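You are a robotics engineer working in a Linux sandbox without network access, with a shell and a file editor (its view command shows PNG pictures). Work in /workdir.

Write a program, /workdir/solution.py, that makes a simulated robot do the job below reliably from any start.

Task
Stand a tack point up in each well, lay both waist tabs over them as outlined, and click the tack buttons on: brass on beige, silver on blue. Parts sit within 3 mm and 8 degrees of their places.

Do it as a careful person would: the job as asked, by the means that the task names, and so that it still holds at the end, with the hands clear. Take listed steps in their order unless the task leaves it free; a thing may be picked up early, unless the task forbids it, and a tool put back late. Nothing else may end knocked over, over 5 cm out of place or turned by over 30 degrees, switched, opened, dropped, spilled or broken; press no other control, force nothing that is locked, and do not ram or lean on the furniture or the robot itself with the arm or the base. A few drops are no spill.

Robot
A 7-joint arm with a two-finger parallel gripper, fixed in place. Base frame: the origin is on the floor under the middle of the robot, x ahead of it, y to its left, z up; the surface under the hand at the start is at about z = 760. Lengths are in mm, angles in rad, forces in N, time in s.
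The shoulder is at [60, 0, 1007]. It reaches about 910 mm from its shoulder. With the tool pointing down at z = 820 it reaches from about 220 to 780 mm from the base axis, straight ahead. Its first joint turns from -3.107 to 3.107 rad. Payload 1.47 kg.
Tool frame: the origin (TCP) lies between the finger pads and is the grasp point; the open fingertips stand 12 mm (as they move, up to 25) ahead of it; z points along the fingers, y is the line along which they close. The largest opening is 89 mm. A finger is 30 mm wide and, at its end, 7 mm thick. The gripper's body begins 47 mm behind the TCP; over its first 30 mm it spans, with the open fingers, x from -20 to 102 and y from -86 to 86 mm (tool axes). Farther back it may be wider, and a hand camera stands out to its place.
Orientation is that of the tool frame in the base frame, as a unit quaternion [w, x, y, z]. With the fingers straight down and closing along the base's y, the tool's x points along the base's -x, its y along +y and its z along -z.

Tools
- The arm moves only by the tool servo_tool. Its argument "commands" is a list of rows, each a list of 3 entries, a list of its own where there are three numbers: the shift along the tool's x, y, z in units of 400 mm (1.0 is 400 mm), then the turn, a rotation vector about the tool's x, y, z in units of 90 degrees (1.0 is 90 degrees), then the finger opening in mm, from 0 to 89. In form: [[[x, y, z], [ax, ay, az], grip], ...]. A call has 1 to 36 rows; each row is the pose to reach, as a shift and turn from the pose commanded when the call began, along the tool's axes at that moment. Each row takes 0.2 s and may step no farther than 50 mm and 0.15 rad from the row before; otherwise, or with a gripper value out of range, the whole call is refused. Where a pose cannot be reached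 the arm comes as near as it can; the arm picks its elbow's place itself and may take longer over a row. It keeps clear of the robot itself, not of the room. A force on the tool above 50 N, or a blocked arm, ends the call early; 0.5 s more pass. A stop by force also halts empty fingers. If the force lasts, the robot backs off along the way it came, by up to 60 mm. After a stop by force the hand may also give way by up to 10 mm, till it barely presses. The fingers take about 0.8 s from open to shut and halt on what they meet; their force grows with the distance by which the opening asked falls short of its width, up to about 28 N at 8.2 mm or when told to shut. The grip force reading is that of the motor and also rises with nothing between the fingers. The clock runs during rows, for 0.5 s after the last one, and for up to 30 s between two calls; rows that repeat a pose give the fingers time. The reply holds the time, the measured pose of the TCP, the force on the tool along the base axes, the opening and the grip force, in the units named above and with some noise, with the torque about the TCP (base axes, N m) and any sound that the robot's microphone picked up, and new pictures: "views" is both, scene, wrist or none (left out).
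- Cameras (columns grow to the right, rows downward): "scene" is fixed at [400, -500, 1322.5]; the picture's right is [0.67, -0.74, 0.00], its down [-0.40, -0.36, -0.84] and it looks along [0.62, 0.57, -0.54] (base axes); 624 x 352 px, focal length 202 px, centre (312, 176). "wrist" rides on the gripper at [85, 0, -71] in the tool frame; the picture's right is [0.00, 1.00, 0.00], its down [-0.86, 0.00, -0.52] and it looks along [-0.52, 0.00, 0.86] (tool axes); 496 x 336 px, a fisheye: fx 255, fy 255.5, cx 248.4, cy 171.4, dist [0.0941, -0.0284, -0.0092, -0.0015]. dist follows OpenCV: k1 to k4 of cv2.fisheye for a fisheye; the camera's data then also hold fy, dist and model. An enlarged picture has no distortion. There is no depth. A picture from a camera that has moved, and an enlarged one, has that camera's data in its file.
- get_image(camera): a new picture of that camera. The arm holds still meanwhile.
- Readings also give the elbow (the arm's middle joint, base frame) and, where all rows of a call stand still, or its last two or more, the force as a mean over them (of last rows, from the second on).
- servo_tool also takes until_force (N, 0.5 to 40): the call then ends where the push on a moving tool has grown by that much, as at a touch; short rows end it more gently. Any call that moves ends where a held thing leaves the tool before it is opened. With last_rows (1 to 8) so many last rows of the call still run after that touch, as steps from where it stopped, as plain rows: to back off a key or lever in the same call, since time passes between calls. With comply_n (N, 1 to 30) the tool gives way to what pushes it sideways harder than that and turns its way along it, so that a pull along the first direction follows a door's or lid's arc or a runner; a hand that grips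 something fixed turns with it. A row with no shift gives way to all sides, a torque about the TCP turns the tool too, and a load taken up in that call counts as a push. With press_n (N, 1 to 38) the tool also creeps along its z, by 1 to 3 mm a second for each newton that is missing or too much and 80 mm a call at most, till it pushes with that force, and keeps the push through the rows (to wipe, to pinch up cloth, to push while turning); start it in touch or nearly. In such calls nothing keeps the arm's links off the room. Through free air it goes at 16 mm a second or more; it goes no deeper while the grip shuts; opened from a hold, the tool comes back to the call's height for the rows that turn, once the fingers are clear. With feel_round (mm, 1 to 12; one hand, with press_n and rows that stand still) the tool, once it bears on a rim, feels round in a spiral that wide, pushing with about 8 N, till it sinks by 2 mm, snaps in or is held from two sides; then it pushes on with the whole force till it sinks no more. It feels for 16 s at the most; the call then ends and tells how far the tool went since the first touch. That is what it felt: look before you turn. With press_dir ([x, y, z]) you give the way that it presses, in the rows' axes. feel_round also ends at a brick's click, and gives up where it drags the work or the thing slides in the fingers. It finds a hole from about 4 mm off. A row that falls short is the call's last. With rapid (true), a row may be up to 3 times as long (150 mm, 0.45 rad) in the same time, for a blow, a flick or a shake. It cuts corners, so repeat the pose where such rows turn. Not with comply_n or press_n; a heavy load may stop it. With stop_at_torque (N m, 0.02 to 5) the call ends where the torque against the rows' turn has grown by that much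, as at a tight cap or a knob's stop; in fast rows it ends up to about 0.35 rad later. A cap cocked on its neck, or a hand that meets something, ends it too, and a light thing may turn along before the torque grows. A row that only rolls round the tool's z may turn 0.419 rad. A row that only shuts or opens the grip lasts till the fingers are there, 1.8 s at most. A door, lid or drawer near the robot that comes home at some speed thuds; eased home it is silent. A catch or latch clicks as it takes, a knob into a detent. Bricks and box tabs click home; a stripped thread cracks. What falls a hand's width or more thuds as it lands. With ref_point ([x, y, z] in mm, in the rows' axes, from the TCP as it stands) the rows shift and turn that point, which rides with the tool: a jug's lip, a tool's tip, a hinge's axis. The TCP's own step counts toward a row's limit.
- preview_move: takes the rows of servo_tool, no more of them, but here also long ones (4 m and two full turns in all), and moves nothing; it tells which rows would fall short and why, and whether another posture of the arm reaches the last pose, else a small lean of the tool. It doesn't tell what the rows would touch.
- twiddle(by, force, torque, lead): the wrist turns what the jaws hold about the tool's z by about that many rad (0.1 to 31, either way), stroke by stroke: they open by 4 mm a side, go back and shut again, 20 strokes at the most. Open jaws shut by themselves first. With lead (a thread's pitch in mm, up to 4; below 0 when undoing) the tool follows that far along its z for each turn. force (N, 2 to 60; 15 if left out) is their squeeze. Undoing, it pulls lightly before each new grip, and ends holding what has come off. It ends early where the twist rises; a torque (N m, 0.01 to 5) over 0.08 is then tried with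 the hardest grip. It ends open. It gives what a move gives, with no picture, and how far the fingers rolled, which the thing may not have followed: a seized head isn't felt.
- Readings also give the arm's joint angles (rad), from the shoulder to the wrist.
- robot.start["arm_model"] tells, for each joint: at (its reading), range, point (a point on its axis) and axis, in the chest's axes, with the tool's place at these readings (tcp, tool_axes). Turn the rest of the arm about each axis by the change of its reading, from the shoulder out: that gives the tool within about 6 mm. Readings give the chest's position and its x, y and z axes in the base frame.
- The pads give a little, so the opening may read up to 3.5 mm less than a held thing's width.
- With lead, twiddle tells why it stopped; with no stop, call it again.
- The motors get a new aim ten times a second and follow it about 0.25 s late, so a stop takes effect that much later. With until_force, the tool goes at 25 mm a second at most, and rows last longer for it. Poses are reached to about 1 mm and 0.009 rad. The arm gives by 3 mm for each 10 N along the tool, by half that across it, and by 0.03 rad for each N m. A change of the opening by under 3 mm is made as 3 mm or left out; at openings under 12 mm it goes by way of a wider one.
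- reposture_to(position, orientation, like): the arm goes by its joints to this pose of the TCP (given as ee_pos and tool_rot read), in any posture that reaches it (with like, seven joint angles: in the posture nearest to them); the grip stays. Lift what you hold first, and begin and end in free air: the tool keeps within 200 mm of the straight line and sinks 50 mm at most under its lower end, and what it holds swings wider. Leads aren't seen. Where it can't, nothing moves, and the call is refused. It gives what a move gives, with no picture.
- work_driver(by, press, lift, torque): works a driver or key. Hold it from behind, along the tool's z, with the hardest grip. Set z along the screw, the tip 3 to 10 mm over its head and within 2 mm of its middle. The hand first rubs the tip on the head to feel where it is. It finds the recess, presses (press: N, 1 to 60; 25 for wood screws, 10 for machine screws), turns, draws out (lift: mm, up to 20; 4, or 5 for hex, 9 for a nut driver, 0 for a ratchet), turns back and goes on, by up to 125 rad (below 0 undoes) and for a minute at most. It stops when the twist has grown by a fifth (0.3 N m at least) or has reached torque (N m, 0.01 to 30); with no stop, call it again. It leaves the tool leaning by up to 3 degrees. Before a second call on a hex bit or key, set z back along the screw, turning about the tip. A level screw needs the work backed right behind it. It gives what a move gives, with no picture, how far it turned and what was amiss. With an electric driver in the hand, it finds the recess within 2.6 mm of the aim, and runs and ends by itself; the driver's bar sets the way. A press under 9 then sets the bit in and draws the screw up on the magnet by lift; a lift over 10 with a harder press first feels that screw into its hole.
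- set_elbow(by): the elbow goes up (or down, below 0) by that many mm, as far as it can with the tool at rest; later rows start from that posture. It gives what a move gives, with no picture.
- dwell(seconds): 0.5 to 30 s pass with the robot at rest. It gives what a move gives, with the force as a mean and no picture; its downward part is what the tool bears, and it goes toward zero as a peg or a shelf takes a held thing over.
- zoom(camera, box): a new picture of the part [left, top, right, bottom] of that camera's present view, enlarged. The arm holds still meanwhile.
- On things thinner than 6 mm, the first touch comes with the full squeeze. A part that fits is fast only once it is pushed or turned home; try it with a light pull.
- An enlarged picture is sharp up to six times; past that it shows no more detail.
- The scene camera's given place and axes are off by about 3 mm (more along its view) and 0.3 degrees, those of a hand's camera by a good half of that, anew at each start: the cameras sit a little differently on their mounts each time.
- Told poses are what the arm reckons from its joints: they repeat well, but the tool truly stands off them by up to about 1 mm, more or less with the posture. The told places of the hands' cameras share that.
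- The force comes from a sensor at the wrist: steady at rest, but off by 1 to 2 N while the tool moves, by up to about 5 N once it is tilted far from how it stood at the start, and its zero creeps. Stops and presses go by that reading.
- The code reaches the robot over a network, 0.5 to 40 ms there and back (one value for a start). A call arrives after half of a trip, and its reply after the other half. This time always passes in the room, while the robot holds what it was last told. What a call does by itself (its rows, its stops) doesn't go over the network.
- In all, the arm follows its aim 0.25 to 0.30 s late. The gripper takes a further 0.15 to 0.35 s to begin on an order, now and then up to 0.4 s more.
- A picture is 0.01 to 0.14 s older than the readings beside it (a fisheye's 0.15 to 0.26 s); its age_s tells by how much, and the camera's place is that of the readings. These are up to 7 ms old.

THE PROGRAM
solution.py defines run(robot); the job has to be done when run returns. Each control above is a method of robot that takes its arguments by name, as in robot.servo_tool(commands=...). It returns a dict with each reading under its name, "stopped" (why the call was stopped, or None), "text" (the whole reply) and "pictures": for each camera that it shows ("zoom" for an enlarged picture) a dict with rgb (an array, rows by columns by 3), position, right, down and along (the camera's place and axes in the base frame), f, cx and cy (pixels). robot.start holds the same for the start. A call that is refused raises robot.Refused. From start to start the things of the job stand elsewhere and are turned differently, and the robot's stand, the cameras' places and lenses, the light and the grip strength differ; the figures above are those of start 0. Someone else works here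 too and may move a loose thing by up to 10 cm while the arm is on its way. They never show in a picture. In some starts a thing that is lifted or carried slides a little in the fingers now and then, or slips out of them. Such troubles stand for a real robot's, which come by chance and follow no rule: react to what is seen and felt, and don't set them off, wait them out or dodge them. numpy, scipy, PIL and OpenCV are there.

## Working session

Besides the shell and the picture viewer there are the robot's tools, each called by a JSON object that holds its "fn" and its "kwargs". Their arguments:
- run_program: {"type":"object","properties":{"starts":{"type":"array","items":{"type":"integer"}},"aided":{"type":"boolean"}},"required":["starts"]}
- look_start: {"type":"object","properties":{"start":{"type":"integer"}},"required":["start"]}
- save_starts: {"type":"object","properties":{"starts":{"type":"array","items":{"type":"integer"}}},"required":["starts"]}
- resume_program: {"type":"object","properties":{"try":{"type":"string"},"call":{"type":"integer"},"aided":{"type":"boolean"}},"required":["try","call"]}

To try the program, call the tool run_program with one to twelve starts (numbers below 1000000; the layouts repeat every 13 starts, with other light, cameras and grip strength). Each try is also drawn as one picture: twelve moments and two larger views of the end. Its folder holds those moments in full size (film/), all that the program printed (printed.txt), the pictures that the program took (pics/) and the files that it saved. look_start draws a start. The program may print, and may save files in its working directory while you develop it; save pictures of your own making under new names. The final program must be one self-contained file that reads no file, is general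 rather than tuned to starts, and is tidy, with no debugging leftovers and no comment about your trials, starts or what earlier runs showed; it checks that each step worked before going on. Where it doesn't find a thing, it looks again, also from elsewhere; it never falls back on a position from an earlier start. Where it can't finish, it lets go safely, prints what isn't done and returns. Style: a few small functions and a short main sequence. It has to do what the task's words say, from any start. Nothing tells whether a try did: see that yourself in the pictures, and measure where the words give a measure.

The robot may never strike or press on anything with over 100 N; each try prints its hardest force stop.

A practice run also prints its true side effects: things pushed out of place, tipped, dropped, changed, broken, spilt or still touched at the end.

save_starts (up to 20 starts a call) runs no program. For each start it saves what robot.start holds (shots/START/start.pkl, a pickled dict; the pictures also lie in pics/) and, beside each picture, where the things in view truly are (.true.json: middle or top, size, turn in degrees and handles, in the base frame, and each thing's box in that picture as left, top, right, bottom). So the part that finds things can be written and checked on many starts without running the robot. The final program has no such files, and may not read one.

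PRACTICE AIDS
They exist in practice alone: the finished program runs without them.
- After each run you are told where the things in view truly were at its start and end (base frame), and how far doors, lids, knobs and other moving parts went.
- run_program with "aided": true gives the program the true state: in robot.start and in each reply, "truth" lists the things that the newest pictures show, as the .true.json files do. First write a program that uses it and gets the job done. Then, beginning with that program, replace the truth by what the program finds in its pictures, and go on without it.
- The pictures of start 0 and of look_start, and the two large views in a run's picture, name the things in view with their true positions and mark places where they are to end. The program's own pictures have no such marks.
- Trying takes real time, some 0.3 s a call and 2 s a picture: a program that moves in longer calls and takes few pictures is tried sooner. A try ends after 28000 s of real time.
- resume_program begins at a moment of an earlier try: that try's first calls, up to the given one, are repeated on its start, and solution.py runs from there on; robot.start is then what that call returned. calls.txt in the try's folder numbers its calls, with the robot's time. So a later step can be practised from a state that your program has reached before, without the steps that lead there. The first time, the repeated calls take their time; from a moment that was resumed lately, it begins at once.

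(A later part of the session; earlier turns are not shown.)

```bash
cd /workdir && cat src/j_handle.py src/k_steps.py src/z_main.py
```

```text
# ---------------------------------------------------------------- handling

Hold = namedtuple("Hold", "width middle axes origin")  # of the held thing, in the tool's axes; the tool's pose as it took it


def carried(p, R):
    """The place over p at which the fingers clear all that lies on the table."""
    return np.r_[p[:2], CARRY + sag(R, 20)]


def near_jig(bench, p, R):
    """The first place on the way from p to the jig's near side that is clear of the furniture and in easy reach."""
    way = np.linspace(p, bench.jig[:3] + 90 * heading(bearing(SHOULDER - bench.jig[:3])), 50)
    way[:, 2] = max(p[2], swing_level(R))
    return next((q for q in way if bench.distance(q) < 150 and reachable(q, R, 10)), way[-1])


def approach(bench, p, R):
    """Comes to the pose from above. The hand swings only near the jig, and feels its way from there."""
    arm, over = bench.arm, carried(p, R)
    return arm.travel(near_jig(bench, over, R), R) and arm.move(over, R, until_force=8) and arm.move(p, until_force=6)


def withdraw(bench):
    """Goes up, and back toward the jig."""
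    arm = bench.arm
    arm.rise(carried(*arm.aim)[2], step=15)
    arm.move(near_jig(bench, *arm.aim))


def lower(arm, p, force, beyond=3.0):
    """Goes slowly down to p, and on beyond it, till something is touched. Tells how far above p the tool stays."""
    arm.move(p - beyond * UP, step=1.0, until_force=force)
    log("  lower", arm.p - p, (arm.reply["stopped"] or "")[:60])
    return arm.p[2] - p[2]


def thread(arm, aims, catch, play, force):
    """Lowers to the first aim. Where the held thing stays on an edge, catch higher, it takes the aim that
    fits the level of that touch, and tries by play to each side. Tells how far above the aim the tool stays."""
    p = aims[0]
    for side in ((0, 0), (0, 0), (1, 0), (-1, 0), (0, 1), (0, -1), (0, 0)):
        above = p + play * arm.aim[1][:, :2] @ side + (catch + 6) * UP
        arm.rise(above[2], step=5)
        if not arm.move(above, until_force=6) or lower(arm, np.r_[above[:2], p[2]], force) < 0.65 * catch:
            break
        p = min(aims, key=lambda aim: abs(aim[2] + catch - arm.p[2]))
    return arm.p[2] - p[2]


def holding(bench):
    """Whether the fingers are as far apart as the thing that they took is wide."""
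    return bench.hold is not None and -2.5 < bench.arm.reply["opening"] - bench.hold.width < 2


def seize(bench, p, R, width, middle, axes, squeeze):
    """Goes down round a thing with this middle and these axes, and shuts the fingers unless something is in the way."""
    arm = bench.arm
    if arm.move(p + 12 * unit(UP - R[2, 1] * R[:, 1]), R, until_force=6) and lower(arm, p, 3, 0) < 2.6:
        if not arm.arrived:
            arm.move(arm.p + 0.7 * UP)
        bench.hold = Hold(width, (middle - arm.p) @ arm.R, arm.R.T @ axes, (arm.p, arm.R))
        arm.move(grip=squeeze)
        log("shut", arm.reply["opening"], arm.reply["force"])
        if not holding(bench):
            arm.move(grip=opening_for(width))


def let_go(bench):
    bench.arm.move(grip=opening_for(bench.hold.width) + 2, hold=4)
    bench.hold = None
    withdraw(bench)


def put_back(bench):
    """Lays the held thing where it came from."""
    arm, (p, R) = bench.arm, bench.hold.origin
    log("put back", p)
    withdraw(bench)
    if holding(bench):
        approach(bench, p + 15 * UP, R)
        lower(arm, np.r_[arm.p[:2], p[2]], 3)
    let_go(bench)


def refind(arm, model, pose, span):
    """A part's match and pose in a close picture, given its level and lean."""
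    pics = [arm.look(pose[:3], 16 + span)]
    guesses = [search(model, pics, pose[:3], [pose[3:]], reach, 0.3)[0][1] for reach in (1.5, span)]
    return best_of(model, pics, [refine(model, guess, pics, (0.7, 0.4, 0.4), free=[0, 1])[1] for guess in guesses])


def pick(bench, part, grasp):
    """Takes a part up, after a last close look at it. Tells whether it is in the fingers."""
    arm, bench.hold = bench.arm, None
    arm.move(grip=opening_for(grasp.width))
    if approach(bench, grasp.p + 28 * unit(UP - grasp.R[2, 1] * grasp.R[:, 1]), grasp.R):
        score, pose = refind(arm, part.kind.model, part.pose, 6)
        log("near", score, pose[:3] - part.pose[:3], truth(pose[:3]))
        if score > 0.4:
            seize(bench, grasp.p + pose[:3] - part.pose[:3], grasp.R, grasp.width, pose[:3], turn([pose[3], pose[4], 0]), 0)
    withdraw(bench)
    log("picked", holding(bench), arm.reply["opening"])
    return holding(bench)


def set_down(bench, part, grasp, spot, clutter):
    """Puts the held part on the spot, as near to upright as the hand can pitch."""
    hand, middle = hand_points(grasp.width), spot + part.kind.model.rise(grasp.left) * UP
    poses = [(middle - R @ bench.hold.middle, R) for R in (attitude(yaw, grasp.release) for yaw in np.arange(36) * np.pi / 18)]
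    poses.sort(key=lambda f: crowding(bench, clutter, f[0] + hand @ f[1].T, spot) + 0.2 * np.abs(f[1] - grasp.R).sum())
    for p, R in islice((pose for pose in poses if reachable(*pose)), 0, 18, 3):
        if approach(bench, p + 15 * UP, R) and lower(bench.arm, p, 2.5) < 8 or not holding(bench):
            log("set down", bench.arm.p - p, "roll", roll(p, R), bench.arm.reply["opening"], truth(middle))
            return let_go(bench)
        withdraw(bench)
    put_back(bench)


def fetch(bench, kind, part=None):
    """Ends with a part of this kind upright in the fingers. One that lies tilted or far off is first stood up nearby."""
    for _ in range(20):
        part = part if part and part.kind is kind else find_part(bench, kind)
        place, grasp = part.pose[:3], choose_grasp(bench, part)
        spot, clutter = (None, None) if grasp.final else free_spot(bench)
        if pick(bench, part, grasp):
            if grasp.final:
                return
            set_down(bench, part, grasp, spot, clutter)
            part = examine(bench, spot + 7 * UP)
        else:
            bench.misses.append((place, grasp.R))
            part = examine(bench, place)
            if part and len(bench.missed_at(place)) % 3 == 0:
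                bench.sightings.append((0.6, part.kind, part.pose[:3]))
                part = None
    raise Unfinished(f"a {kind.name} could not be taken up")

# ---------------------------------------------------------------- tacks

def hover(bench, x, y, yaws):
    """Brings the hand over a place on the jig, with one of these headings to it. Tells whether it got there."""
    point = bench.at(x, y)
    R = min((attitude(bench.jig[3] + yaw) for yaw in yaws), key=lambda R: abs(roll(point, R)))
    return bench.arm.travel(carried(point, R), R)


def over_jig(bench, x, y):
    """Brings the hand over a well, and makes sure that the jig is still there."""
    doubt = True
    for _ in range(5):
        if hover(bench, x, y, (np.pi / 2, -np.pi / 2)) and (not doubt or jig_stayed(bench)):
            return
        doubt = jig_moved(bench)
    raise Unfinished("the hand could not be brought over the jig")


def upright_near(arm, model, point, radius, least):
    """The middle of an upright part within that radius of the point and on its level, or None."""
    score, pose = refind(arm, model, np.r_[point, 0, 0], radius + 2)
    log("upright", model.height, model.front, score, pose[:3] - point, truth(point), keep(model.height, model.front, point))
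    return pose[:3] if score > least and np.linalg.norm(pose[:3] - point) < radius else None


def seen_in_hand(bench, model, least):
    """Where the held part's middle may be in the tool's axes: as deep as it was taken, or slid down the pads.
    Empty unless it shows upright."""
    arm, middle = bench.arm, bench.hold.middle
    seen = upright_near(arm, model, arm.p + arm.R @ middle, 5, least)
    if seen is None:
        return []
    eye, seen = (np.array([arm.seen["position"], seen]) - arm.p) @ arm.R
    slid = eye + (seen - eye) * (middle[0] - eye[0]) / (seen[0] - eye[0])
    log("in hand", middle, seen, slid)
    return [seen, slid] if slid[2] > seen[2] + 1 else [seen]


def tack_seat(bench, x, y):
    return bench.at(x, y, TACK.height / 2 - WELL_DEPTH)


def tack_stands(bench, x, y):
    """Whether a close look shows a tack upright in this well."""
    middle = upright_near(bench.arm, TACK, tack_seat(bench, x, y), 1.8, 0.65)
    if middle is None:
        return False
    _, pose = search(TACK, [bench.arm.seen], middle, [a for a in leanings(TACK, 21) if np.linalg.norm(a) < 0.35], 2, 0.3)[0]
    log("lean", np.degrees(tilt_of(refine(TACK, pose, [bench.arm.seen], (0.7, 0.4, 0.4), free=[0, 1, 3, 4])[1])))
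    return tilt_of(refine(TACK, pose, [bench.arm.seen], (0.7, 0.4, 0.4), free=[0, 1, 3, 4])[1]) < 0.19


def put_tack(bench, x, y):
    """Lets the held tack down into this well."""
    arm, (along, _, depth) = bench.arm, bench.hold.middle
    middles = (along > 8 and seen_in_hand(bench, HELD_TACK, 0.6)) or [(along, bench.between_pads, depth)]
    bench.between_pads = middles[0][1]
    return thread(arm, [tack_seat(bench, x, y) - arm.aim[1] @ middle for middle in middles], WELL_DEPTH, 0.9, 3) < WELL_DEPTH + 3


def stand_tack(bench, x, y, disturbed=False):
    """Sees to it that a tack stands in this well."""
    for attempt in range(8):
        over_jig(bench, x, y)
        if tack_stands(bench, x, y):
            return
        seat = tack_seat(bench, x, y)
        part = examine(bench, seat) if attempt or disturbed else None
        if part and part.kind is COPPER and tilt_of(part.pose) < 0.12 and np.linalg.norm(part.pose[:3] - seat) < 1.6:
            return
        fetch(bench, COPPER, part)
        over_jig(bench, x, y)
        (let_go if holding(bench) and put_tack(bench, x, y) else put_back)(bench)
    raise Unfinished("a tack would not stand in its well")


# ---------------------------------------------------------------- tabs

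def tab_grasp(pose, x, flip):
    """The tool's pose to take a tab by its edges at x along it, and its width between the pads.
    The hand leans only a little to the side, so that the lower finger gets down to its edge."""
    axes = Flat.axes(pose)
    lean = np.arcsin(axes[2, 1])
    askew = lean - np.clip(lean, -0.1, 0.1)
    R = axes @ turn([-askew, 0, 0]) @ attitude(flip)
    depth = (TAB_HEIGHT + TAB_WIDTH * abs(np.sin(askew))) / 2 + 1.5
    p = pose[:3] + axes @ [x, 0, -TAB_HEIGHT / 2] + (depth - fingertips(TAB_WIDTH)) * R[:, 2]
    return p, R, TAB_WIDTH * np.cos(askew) + TAB_HEIGHT * abs(np.sin(askew))


def choose_tab_grasp(bench, pose, home):
    """Where along the tab and which way round to take it: near its middle, but clear of the tacks and of failed grasps."""
    flip = min((0, np.pi), key=lambda f: max(abs(roll(at[:3], attitude(at[3] + f))) for at in (pose, home, bench.jig)))

    def cost(x):
        p, R, _ = tab_grasp(pose, x, flip)
        points = p + hand_points(TAB_WIDTH) @ R.T
        repeats = sum(np.exp(-np.sum((p - place) ** 2) / 15 ** 2) for place, _ in bench.misses)
        return np.clip((bench.level(points) - points[:, 2]).max(), 3, 8) + 0.04 * abs(x + 3.5) + 3 * repeats

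    return min(np.arange(-58.5, 42, 5), key=cost), flip


def take_tab(bench, pose, home):
    """Takes up the tab that lies at about this pose; if it has to be put back, it goes to home.
    Tells whether it is in the fingers."""
    arm, bench.hold = bench.arm, None
    x, flip = choose_tab_grasp(bench, pose, home)
    p, R, width = tab_grasp(pose, x, flip)
    arm.move(grip=opening_for(TAB_WIDTH) + 2)
    if approach(bench, p - 45 * R[:, 2], R):
        pic = arm.look(TAB.at(pose), 10)
        score, pose = search(TAB, [pic], pose[:3], [pose[3:] + [yaw, 0, 0] for yaw in np.linspace(-0.04, 0.04, 5)], 7, 0.6)[0]
        _, pose = refine(TAB, pose, [pic], (1.5, 1, 0.6), free=[0, 1, 3])
        log("tab near", score, x, width, pose[:3], np.degrees(pose[3:]), truth(pose[:3] - 2 * UP))
        if score > 0.5:
            seize(bench, *tab_grasp(pose, x, flip), pose[:3], Flat.axes(pose), width - 8.5)
    withdraw(bench)
    if holding(bench):
        bench.hold = bench.hold._replace(origin=tab_grasp(home, x, flip)[:2])
    else:
        bench.misses.append((p, R))
    return holding(bench)


def refit_tab(arm, hold):
    """The hold on the tab as the camera sees it now."""
    axes = arm.R @ hold.axes
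    pose = np.r_[arm.p + arm.R @ hold.middle, bearing(axes[:, 0]), np.cross(UP, axes[:, 2])[:2]]
    pic = arm.look(TAB.at(pose), 8)
    log("tab guess", keep(pose))
    quality, pose = refine(TAB, pose, [pic], (4, 3, 2, 1.5, 1, 0.6))
    seen = hold._replace(middle=(pose[:3] - arm.p) @ arm.R, axes=arm.R.T @ Flat.axes(pose))
    log("tab in hand", quality, hold.middle, seen.middle, np.degrees(Rotation.from_matrix(seen.axes @ hold.axes.T).as_rotvec()), truth(pose[:3] - 2 * UP, arm.R))
    return seen if quality > 0.4 else hold


def put_tab(bench, y):
    """Threads the held tab onto the tacks of this row, if they all stand and it isn't held askew. Tells whether it got down."""
    arm = bench.arm
    hover(bench, 0, -y, [0 if bench.hold.axes[0, 0] < 0 else np.pi])
    tacks = [upright_near(arm, TACK, tack_seat(bench, x, y), 2.5, 0.57) for x in WELLS]
    if not holding(bench) or any(tack is None for tack in tacks):
        return False
    hold, axes = refit_tab(arm, bench.hold), turn(bearing(tacks[-1] - tacks[0]) * UP)
    middle = np.mean(tacks, axis=0) - np.mean(WELLS) * axes[:, 0]
    R = axes @ hold.axes.T
    p = np.r_[middle[:2], bench.jig[2] + TAB_HEIGHT] - R @ hold.middle
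    return abs(R[2, 1]) < 0.1 and approach(bench, p + 35 * UP, R) and thread(arm, [p], TACK.height - WELL_DEPTH, 1.5, 4) < 8


def tab_lies(bench, name):
    """Whether a tab covers the outline of this row: its inside differs from the jig's top beside it."""
    y = ROWS[name]
    pairs = [(bench.at(x, y + 9 * side, TAB_HEIGHT), bench.at(x, y + 27 * side))
             for x, side in product((-68, -36, -28, 4, 12, 20, 28, 58), (-1, 1))]
    pic = bench.arm.look([beside for _, beside in pairs], 10)
    contrast = np.median([tone_at(pic, inside, 2) - tone_at(pic, beside, 2) for inside, beside in pairs], axis=0)
    log("covered", np.linalg.norm(contrast), keep())
    return np.linalg.norm(contrast) > 0.36


def point_through(bench, name, x, radius):
    """Where the tack in this well stands out of the tab, at the tab's top, or None."""
    arm, up = bench.arm, POINT.height / 2 * UP
    middle = upright_near(arm, POINT, bench.at(x, ROWS[name], TAB_HEIGHT) + up, radius, 0.5)
    log("colours", colour_at(arm.seen, bench.at(x, ROWS[name], TAB_HEIGHT), 10), middle is not None and colour_at(arm.seen, middle, 1.5))
    return middle - up if middle is not None and tab_shows(arm.seen, name, middle - up) else None


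def lay_tab(bench, name):
    """Lays the tab over the tacks of its row, till all three show through it."""
    home = None
    for _ in range(12):
        pose = find_tab(bench, name)
        if home is None or (np.linalg.norm(pose[4:]) < 0.06 and bench.gap(pose[:3]) > 20):
            home = np.r_[pose[:4], 0, 0]
        if not take_tab(bench, pose, home):
            continue
        if put_tab(bench, ROWS[name]):
            let_go(bench)
            if tab_lies(bench, name) and all(point_through(bench, name, x, 3) is not None for x in WELLS):
                return
        elif holding(bench):
            put_back(bench)
            for x in WELLS:
                stand_tack(bench, x, ROWS[name], disturbed=True)
    raise Unfinished(f"the {name} tab would not go over its tacks")


# ---------------------------------------------------------------- buttons

def button_seat(bench, name, x):
    """The middle of a button that is home."""
    return bench.at(x, ROWS[name], TAB_HEIGHT + BUTTON.height / 2)


def put_button(bench, name, x, least):
    """Lets the held button down onto the tack in this well, if it shows upright. Tells whether it got down."""
    arm, point = bench.arm, point_through(bench, name, x, 5)
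    seat = button_seat(bench, name, x) if point is None else point + BUTTON.height / 2 * UP
    aims = [seat - arm.aim[1] @ middle for middle in seen_in_hand(bench, BUTTON, least)]
    return bool(aims) and thread(arm, aims, POINT.height, 1.8, 6) < 5.5


def press_home(bench, seat):
    """Presses on a button's cap with the shut fingers, harder and harder, till it clicks. Tells whether it is home."""
    arm, heard = bench.arm, bench.arm.clicks
    p = seat + (BUTTON.height / 2 + fingertips(0)) * UP
    arm.move(grip=0)
    if arm.move(p + 8 * UP, until_force=6) and abs(lower(arm, p, 3)) < 3:
        for force in (15, 22, 30, 38, 38):
            if arm.clicks == heard:
                arm.move(hold=12, press_n=force, comply_n=3)
                log("press", force, arm.reply["force"], arm.p - p, arm.clicks - heard, arm.reply["stopped"])
    home = arm.clicks > heard or -2.5 < arm.p[2] - p[2] < -0.2
    arm.move(arm.p + 40 * UP, step=4)
    withdraw(bench)
    return home


def click_button(bench, kind, name, x):
    """Sees to it that a button is clicked onto the tack in this well."""
    arm, well = bench.arm, (x, ROWS[name])
    for attempt in range(9):
        over_jig(bench, *well)
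        seat = button_seat(bench, name, x)
        middle = upright_near(arm, BUTTON, seat + UP / 2, 2.8, 0.6)
        part = examine(bench, seat) if middle is None and (attempt or well in bench.clicked) else None
        if part and part.kind.model is BUTTON and np.linalg.norm(part.pose[:3] - seat) < (10 if well in bench.clicked else 3):
            middle = part.pose[:3]
            over_jig(bench, *well)
        if middle is None:
            bench.clicked.pop(well, None)
            fetch(bench, kind, part)
            over_jig(bench, *well)
            covered = any(y == ROWS[name] for _, y in bench.clicked) or tab_lies(bench, name)
            (let_go if covered and holding(bench) and put_button(bench, name, x, 0.66 - 0.06 * attempt) else put_back)(bench)
            if not covered:
                lay_tab(bench, name)
        elif bench.clicked.get(well) == arm.pops or press_home(bench, np.r_[middle[:2], seat[2]]):
            bench.clicked[well] = arm.pops
            return
        else:
            bench.clicked.pop(well, None)
    raise Unfinished(f"a {kind.name} would not click on")


def run(robot):
    spy(robot)
    bench = Bench(Arm(robot))
    log("start", DEV.update(arm=bench.arm))
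    tacks = [(f"tack {n + 1} of the {name} row", stand_tack, (x, y)) for name, y in ROWS.items() for n, x in enumerate(WELLS)]
    tabs = [(f"the {name} tab", lay_tab, (name,)) for name in ROWS]
    buttons = [(f"{kind.name} {n + 1}", click_button, (kind, name, x))
               for name, kind in (("beige", BRASS), ("blue", SILVER)) for n, x in enumerate(WELLS)]
    steps = tacks + tabs + buttons + [(f"the last check of {label}", *rest) for label, *rest in buttons]
    try:
        bench.jig = calibrate(bench.arm)
        while steps:
            _, step, arguments = steps[0]
            log("=====", steps[0][0])
            step(bench, *arguments)
            steps.pop(0)
    except (Unfinished, robot.Refused) as trouble:
        print(f"Stopped: {trouble}. Not done: {', '.join(label for label, _, _ in steps)}.")
        if bench.hold:
            put_back(bench)
    bench.arm.rise(CARRY + 100)
    log("end")
```

```bash
cd /workdir && cat src/a_head.py src/b_geom.py src/c_models.py src/d_fit.py src/e_parts.py
```

```text
"""Sets jeans buttons: tacks into the jig's wells, waist tabs over them, buttons clicked on top.

Everything is found in the hand camera's pictures by fitting edge models of the things.
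Lengths are in mm, angles in rad, places in the base frame.
"""
from collections import namedtuple
from functools import lru_cache
from itertools import islice, product

import cv2
import numpy as np
from scipy import ndimage
from scipy.optimize import least_squares
from scipy.spatial.transform import Rotation

UP = np.array([0.0, 0.0, 1.0])
TABLE = 760.0       # nominal level of the table
HIGH = 1130.0       # a level of the TCP above all the furniture
FREE = TABLE + 180  # the level of the TCP above which a leaning hand may swing
CARRY = TABLE + 70  # the level of the fingertips on their way over the table
JIG_HALF, JIG_HEIGHT, WELL_DEPTH = (90.0, 64.0), 13.0, 3.0
TAB_WIDTH, TAB_HEIGHT, BOARD_HEIGHT = 36.0, 4.0, 6.0
WELLS = (-52.0, -12.0, 42.0)                # along the jig, and along a tab
ROWS = {"beige": -34.0, "blue": 34.0}       # across the jig
TAB_COLOURS = {"beige": (0.22, 0.32), "blue": (-0.45, -0.32)}   # redness, yellowness

# ---------------------------------------------------------------- geometry

def unit(v):
    return v / (np.linalg.norm(v, axis=-1, keepdims=True) + 1e-12)


def heading(angle):
    return np.array([np.cos(angle), np.sin(angle), 0.0])


def bearing(v):
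    return np.arctan2(v[1], v[0])


def wrap(angle):
    return (angle + np.pi) % (2 * np.pi) - np.pi


def any_within(places, point, radius):
    """Whether one of the places is that near to the point, seen from above."""
    return any(np.linalg.norm((place - point)[:2]) < radius for place in places)


def turn(vector):
    return cv2.Rodrigues(np.array(vector, float))[0]


def project(pic, points):
    """Pixel places of points in a pinhole or fisheye picture."""
    d = points - pic["position"]
    x, y, z = d @ pic["right"], d @ pic["down"], d @ pic["along"]
    if "dist" in pic:
        r = np.hypot(x, y) + 1e-9
        angle = np.arctan2(r, z)
        gain = angle * np.polyval([*pic["dist"][::-1], 1], angle ** 2) / r
    else:
        gain = 1 / np.maximum(z, 1e-3)
    return np.stack([pic["cx"] + pic["f"] * x * gain, pic["cy"] + pic.get("fy", pic["f"]) * y * gain], -1)


def onto_level(eye, points, z):
    """Where the rays from the eye through the points meet the level z."""
    return eye + (points - eye) * (z - eye[2]) / (points[..., 2:] - eye[2])


# ---------------------------------------------------------------- edge models
# A model maps a pose and the camera's place to edge points, their tangents and which are seen.

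def polygon(corners, step):
    corners = np.c_[corners, np.zeros(len(corners))]
    points, tangents = [], []
    for a, b in zip(corners, np.roll(corners, -1, 0)):
        length = np.linalg.norm(b - a)
        along = np.linspace(2, length - 2, int(length / step))
        points += [a + s * unit(b - a) for s in along]
        tangents += [unit(b - a)] * len(along)
    return np.array(points), np.array(tangents)


def circle(x, y, radius, count):
    a = np.arange(count) * 2 * np.pi / count
    radial = np.c_[np.cos(a), np.sin(a), 0 * a]
    return [x, y, 0] + radius * radial, np.cross(UP, radial)


def arrow(back, shoulder, tip, half, y=0.0):
    return polygon(np.array([[back, -half], [shoulder, -half], [tip, 0], [shoulder, half], [back, half]]) + [0, y], 3.0)


class Flat:
    """Edges in one plane. Pose: place, heading, and lean about the base's x and y."""

    def __init__(self, *pieces):
        self.points, self.tangents = (np.vstack(p) for p in zip(*pieces))

    @staticmethod
    def axes(pose):
        return turn([pose[4], pose[5], 0]) @ turn(pose[3] * UP)

    def at(self, pose):
        return pose[:3] + self.points @ self.axes(pose).T

    def __call__(self, pose, eye, cull=True):
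        return self.at(pose), self.tangents @ self.axes(pose).T, np.ones(len(self.points), bool)


class Turned:
    """A body of revolution, given by (height, radius) of its outline and of further rings on its faces.

    Pose: the middle, then the rotation that takes its axis from upright.
    Only edges that stand more than front ahead of the axis, toward the camera, count as seen."""

    def __init__(self, profile, rings, front=-np.inf):
        self.height, self.radius, self.front = profile[-1][0], max(r for _, r in profile), front
        self.profile = np.array(profile) - [self.height / 2, 0]
        pieces = [circle(0, 0, r, int(14 + 4 * r)) for _, r in rings]
        self.points = np.vstack([p + (h - self.height / 2) * UP for (p, _), (h, _) in zip(pieces, rings)])
        self.tangents = np.vstack([t for _, t in pieces])
        walls = [(np.arange(a[0] + 0.5, b[0], 0.8), a[1]) for a, b in zip(self.profile, self.profile[1:]) if a[1] == b[1]]
        self.walls = np.array([(h, side * r) for hs, r in walls for h in hs for side in (-1, 1)])

    def rise(self, tilt):
        """How far the middle is above the lowest point."""
        return (self.profile @ [-np.cos(tilt), np.sin(tilt)]).max()

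    def __call__(self, pose, eye, cull=True):
        R = turn([pose[3], pose[4], 0])
        sight = unit((eye - pose[:3]) @ R)
        side = unit(np.cross(UP, sight + 1e-6))
        points = np.vstack([self.points, self.walls[:, :1] * UP + self.walls[:, 1:] * side])
        tangents = np.vstack([self.tangents, np.tile(UP, (len(self.walls), 1))])
        seen = None
        if cull:
            ray = points[:, None] + np.arange(0.6, 20, 0.7)[:, None] * sight
            bound = np.interp(ray[..., 2], *self.profile.T, left=0, right=0)
            seen = ~(np.hypot(ray[..., 0], ray[..., 1]) < bound - 0.15).any(1)
            seen &= (np.linalg.norm(np.cross(tangents, sight), axis=1) > 0.35) & (points @ np.cross(side, UP) > self.front)
        return pose[:3] + points @ R.T, tangents @ R.T, seen


JIG = Flat(*[arrow(-77.5 - d, 59.07 + 0.39 * d, 81.38 + 1.48 * d, 20.51 + d, y) for y in (-34, 34) for d in (-1.15, 1.15)])
TAB = Flat(arrow(-75, 57, 78, 18), *[circle(x, 0, 2.85, 16) for x in (-52, -12, 42)])
TACK_SHAPE = [(0, 6.4), (0.4, 7), (1.75, 7), (2.5, 6.2), (2.51, 2), (13, 2), (15, 0.5)], [(0.3, 6.9), (1.75, 7), (2.5, 6.2), (13, 2)]
TACK = Turned(*TACK_SHAPE)
HELD_TACK = Turned(*TACK_SHAPE, front=2.5)               # the rim that shows beside the fingers
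POINT = Turned([(0, 2), (6, 2), (8, 0.5)], [(6, 2)])     # what stands out of a tab
BUTTON = Turned([(0, 6.05), (3.4, 6.05), (4.5, 9.45), (10, 9.45), (11, 8.55)], [(0, 3.4), (0, 6.05), (4.5, 9.45), (10, 9.45), (11, 8.55), (11, 7.35)])

# ---------------------------------------------------------------- fitting models to pictures

DARK = 14.0
TONES = np.array([[1 / 3, 2, 0], [1 / 3, -2, 1], [1 / 3, 0, -1]], np.float32)


def tones(rgb):
    """Brightness, redness and yellowness on a log scale; shadows change the last two little."""
    return np.log(rgb + DARK) @ TONES


def plan(pic, centre, half, step):
    """Tones of the picture laid onto the level of centre (rows along y), and where they are valid."""
    s = np.arange(-round(half / step), round(half / step) + 1) * step
    x, y = np.meshgrid(s, s)
    uv = project(pic, centre + np.dstack([x, y, 0 * x])).astype(np.float32)
    shrink = step * pic["f"] / np.linalg.norm(centre - pic["position"])
    rgb = cv2.GaussianBlur(pic["rgb"].astype(np.float32), (0, 0), max(0.4 * shrink, 0.3))
    valid = ((uv > 1) & (uv < np.array(rgb.shape[1::-1]) - 2)).all(-1)
    return tones(cv2.remap(rgb, uv, None, cv2.INTER_LINEAR, borderMode=cv2.BORDER_REPLICATE)), valid


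def edge_field(tone, valid, blur=1.0):
    """Direction of the edges as a doubled angle, with a length near 1 where they are clear."""
    gx, gy = (ndimage.gaussian_filter(tone, (blur, blur, 0), order=o) for o in ((0, 1, 0), (1, 0, 0)))
    z = ((gx + 1j * gy) ** 2).sum(-1) / ((gx ** 2 + gy ** 2).sum(-1) + (0.03 / blur) ** 2) * valid
    return np.dstack([z.real, z.imag]).astype(np.float32)


def stencil(model, pose, eye, step, size):
    """The model's edges as they would lie in a plan on the pose's level; all directions count about alike."""
    points, tangents, seen = model(pose, eye)
    at = onto_level(eye, points[seen], pose[2])
    along = onto_level(eye, points[seen] + 0.1 * tangents[seen], pose[2]) - at
    angle = 2 * np.arctan2(along[:, 1], along[:, 0])
    col, row = (np.round((at - pose[:3])[:, :2] / step).astype(int).clip(-size, size) + size).T
    weight = 1 / (0.02 + np.exp(2 * np.cos(angle - angle[:, None]) - 2).mean(1))
    image = np.zeros((2 * size + 1, 2 * size + 1, 2), np.float32)
    np.add.at(image, (row, col), -(weight * [np.cos(angle), np.sin(angle)]).T / weight.sum())
    return image


def score_maps(model, pics, centre, attitudes, span, step, heights=(0.0,)):
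    """For each attitude and height: (the pose at centre, a plan of how well the model matches all pictures)."""
    size = int(np.linalg.norm(model.points, axis=1).max() * (1.5 if isinstance(model, Turned) else 1.1) / step)
    fields = [edge_field(*plan(pic, centre, (round(span / step) + size) * step, step)) for pic in pics]
    for attitude in attitudes:
        pose = np.r_[centre, attitude]
        maps = [cv2.matchTemplate(field, stencil(model, pose, pic["position"], step, size), cv2.TM_CCORR)
                for pic, field in zip(pics, fields)]
        for dz in heights:
            shifts = [(onto_level(pic["position"], centre + dz * UP, centre[2]) - centre)[:2] / step for pic in pics]
            moved = [cv2.warpAffine(m, np.c_[np.eye(2), -shift], m.shape[::-1]) for m, shift in zip(maps, shifts)]
            yield np.r_[centre + dz * UP, attitude], np.mean(moved, axis=0)


def search(model, pics, centre, attitudes, span, step, heights=(0.0,)):
    """The best match (score, pose) for each attitude and height within span of centre, best first."""
    found = []
    for pose, scores in score_maps(model, pics, centre, attitudes, span, step, heights):
        _, score, _, cell = cv2.minMaxLoc(scores)
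        pose[:2] += (np.array(cell) - len(scores) // 2) * step
        found.append((score, pose))
    return sorted(found, key=lambda f: -f[0])


def agreement(model, pics, pose):
    """The match of the model at just this pose."""
    return search(model, pics, pose[:3], [pose[3:]], 0.25, 0.25)[0][0]


def best_of(model, pics, poses):
    """The pose that matches best, as (score, pose)."""
    return max(((agreement(model, pics, pose), pose) for pose in poses), key=lambda f: f[0])


def peaks(model, pic, centre, attitudes, span, step, least):
    """All separate matches (score, pose) in a picture that score more than least."""
    best = which = 0
    for number, (_, scores) in enumerate(score_maps(model, [pic], centre, attitudes, span, step)):
        which, best = np.where(scores > best, number, which), np.maximum(best, scores)
    cells = np.argwhere((best == ndimage.maximum_filter(best, int(15 / step))) & (best > least))
    return [(best[row, col], np.r_[centre + np.r_[np.array([col, row]) - len(best) // 2, 0] * step, attitudes[which[row, col]]])
            for row, col in cells]


def nearest_edges(model, pose, pic, reach):
    """For each visible model point the edge near it: (point numbers, pixel, normal in mm a pixel, weight)."""
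    points, tangents, seen = model(pose, pic["position"])
    uv = project(pic, points)
    along = unit(project(pic, points + 0.1 * tangents) - uv)
    scale = pic["f"] / np.mean((points - pic["position"]) @ pic["along"])
    index = np.flatnonzero(seen & (uv > 4).all(1) & (uv < np.array(pic["rgb"].shape[1::-1]) - 5).all(1))
    uv, normal = uv[index], along[index] @ [[0, 1], [-1, 0]]
    blur = max(0.8, 0.12 * scale)
    s = np.arange(-reach * scale - 3 * blur, reach * scale + 3 * blur, 0.25)
    at = (uv[:, None] + s[:, None] * normal[:, None]).astype(np.float32)
    if len(index) == 0:
        return index, uv, normal, np.zeros(0)
    rgb = cv2.remap(cv2.GaussianBlur(pic["rgb"].astype(np.float32), (0, 0), 0.6 * blur), at, None, cv2.INTER_LINEAR)
    change = ndimage.gaussian_filter1d(rgb, 3 * blur, axis=1, order=1) / (ndimage.gaussian_filter1d(rgb, 24 * blur, axis=1) + DARK)
    slope = np.linalg.norm(change @ TONES, axis=2) * 4 * blur
    peaks = slope * (slope == ndimage.maximum_filter1d(slope, 3, axis=1))
    strength = peaks / (peaks + 0.06) * np.exp(-0.5 * (s / (0.6 * reach * scale)) ** 2)
    best = strength.argmax(1)
    return index, uv + s[best, None] * normal, normal / scale, strength.max(1)


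def misfit(model, pose, pic, edges):
    index, uv, normal, weight = edges
    return ((project(pic, model(pose, pic["position"], False)[0][index]) - uv) * normal).sum(1) * weight


def refine(model, pose, pics, reaches, free=None):
    """Pulls the model onto the pictures' edges. Returns (how well they agree, 0 to 1; pose)."""
    free = np.arange(len(pose)) if free is None else np.array(free)
    scale = np.r_[1, 1, 1, np.full(len(pose) - 3, 1 / np.abs(model.points).max())][free]
    for reach in reaches:
        edges = [nearest_edges(model, pose, pic, reach) for pic in pics]

        def moved(change):
            return pose + np.bincount(free, change * scale, len(pose))

        def errors(change):
            return np.concatenate([misfit(model, moved(change), p, e) for p, e in zip(pics, edges)] + [0.03 * change])

        pose = moved(least_squares(errors, np.zeros(len(free)), loss="cauchy", f_scale=0.25 * reach, max_nfev=6).x)
    weights = np.concatenate([nearest_edges(model, pose, pic, reaches[-1])[3] for pic in pics])
    return weights.sum() / max(len(weights), 30), pose


# ---------------------------------------------------------------- telling parts in pictures

Kind = namedtuple("Kind", "name model colour")
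COPPER = Kind("tack", TACK, (1.15, 0.6))
BRASS = Kind("brass button", BUTTON, (0.72, 1.2))
SILVER = Kind("silver button", BUTTON, (0.14, 0.09))
Part = namedtuple("Part", "kind pose")


def leanings(model, count):
    """Rotations that spread a part's axis evenly, count steps to half a turn. A tack can't stand on its point."""
    return [tilt * heading(a)[:2] for tilt in np.linspace(0, np.pi, count + 1) if model is BUTTON or tilt < 2.2
            for a in np.linspace(0, 2 * np.pi, max(1, round(2 * count * np.sin(tilt))), endpoint=False)]


def axis_of(pose):
    return turn([pose[3], pose[4], 0])[:, 2]


def tone_at(pic, point, half):
    return np.median(plan(pic, point, half, half / 8)[0], axis=(0, 1))


def colour_at(pic, point, half):
    """Redness and yellowness round a point."""
    return tone_at(pic, point, half)[1:]


def weakest_sides(model, pic, pose):
    """How well the model matches in the three worst of eight sectors round its middle. Corners of other things fail here."""
    field, image = edge_field(*plan(pic, pose[:3], 15, 0.5)), stencil(model, pose, pic["position"], 0.5, 29)
    sector = np.floor(np.arctan2(*np.mgrid[-29:30, -29:30]) * 4 / np.pi) % 8
    pieces = [image * (sector == number)[..., None] for number in range(8)]
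    scores = [cv2.matchTemplate(field, piece, cv2.TM_CCORR).max() / (np.linalg.norm(piece, axis=2).sum() + 1e-6) for piece in pieces]
    return np.mean(sorted(scores)[:3])


def sightings(pic, centre, span, axes):
    """Places that may hold a part, as (promise, kind, place), in a square of the picture with these level axes."""
    pic, found = dict(pic, **{key: pic[key] @ axes for key in ("position", "right", "down", "along")}), []
    for model in (TACK, BUTTON):
        for score, pose in peaks(model, pic, centre @ axes, leanings(model, 9), span, 0.7, 0.4):
            shape, colour = (score + weakest_sides(model, pic, pose)) / 2, colour_at(pic, pose[:3], 0.65 * model.radius)
            found += [(shape - min(0.2 * np.linalg.norm(colour - kind.colour), 0.12), kind, axes @ pose[:3])
                      for kind in (COPPER, BRASS, SILVER) if kind.model is model]
    rivals = [max(promise for promise, _, other in found if any_within([other], place, 10)) for _, _, place in found]
    return [(promise - (rival - promise) / 2, kind, place) for (promise, kind, place), rival in zip(found, rivals)]


def tilt_of(pose):
    return np.arccos(np.clip(axis_of(pose)[2], -1, 1))


def foot_of(model, pose):
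    """The level of a part's lowest point."""
    return pose[2] - model.rise(tilt_of(pose))


def fit_part(model, pics, point, span):
    """The model's best pose near the point in two or more pictures: (score, pose). Upright is preferred."""
    found = search(model, pics, point, leanings(model, 12), span, 0.5, np.arange(TABLE + 2, TABLE + 32, 1.25) - point[2])
    guesses = list(islice((pose for _, pose in found if foot_of(model, pose) > TABLE - 2.5), 300))
    upright = [pose for pose in guesses if not pose[3:].any()]
    others = [pose for pose in guesses if axis_of(pose) @ axis_of(guesses[0]) < 0.85]
    poses = [refine(model, pose, pics, (1, 0.7, 0.4, 0.4))[1] for pose in guesses[:2] + upright[:1] + others[:1]]
    scores = [agreement(model, pics, pose) + 0.03 * (tilt_of(pose) < 0.1) for pose in poses]
    return max(scores), poses[np.argmax(scores)]


def likeliest_part(pics, point, span):
    """What part the views may show near the point: (score, part)."""
    (tack, tack_pose), (button, pose) = (fit_part(model, pics, point, span) for model in (TACK, BUTTON))
    if tack > button:
        redness = max(colour_at(pic, tack_pose[:3], 4)[0] for pic in pics)
        score, part = tack - 0.1 * (redness < 0.5), Part(COPPER, tack_pose)
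    else:
        yellowness = np.median([colour_at(pic, pose[:3], 6)[1] for pic in pics])
        score, part = button, Part(BRASS if yellowness > 0.65 else SILVER, pose)
    log("identify", tack, button, part.kind.name, part.pose[:3], np.degrees(tilt_of(part.pose)), np.median([colour_at(pic, part.pose[:3], 4) for pic in pics], axis=0), truth(part.pose[:3]))
    return score * (foot_of(part.kind.model, part.pose) > TABLE - 4), part


def identify(pics, point):
    """The part at the point or else near it, or None. A weak match may be the edge of a better one."""
    for span in (12, 28):
        score, part = likeliest_part(pics, point, span)
        if 0.4 < score < 0.65 and not any_within([point], part.pose[:3], 4):
            score, part = likeliest_part(pics, part.pose[:3], 12)
        if score > 0.45:
            return part
    return None
```

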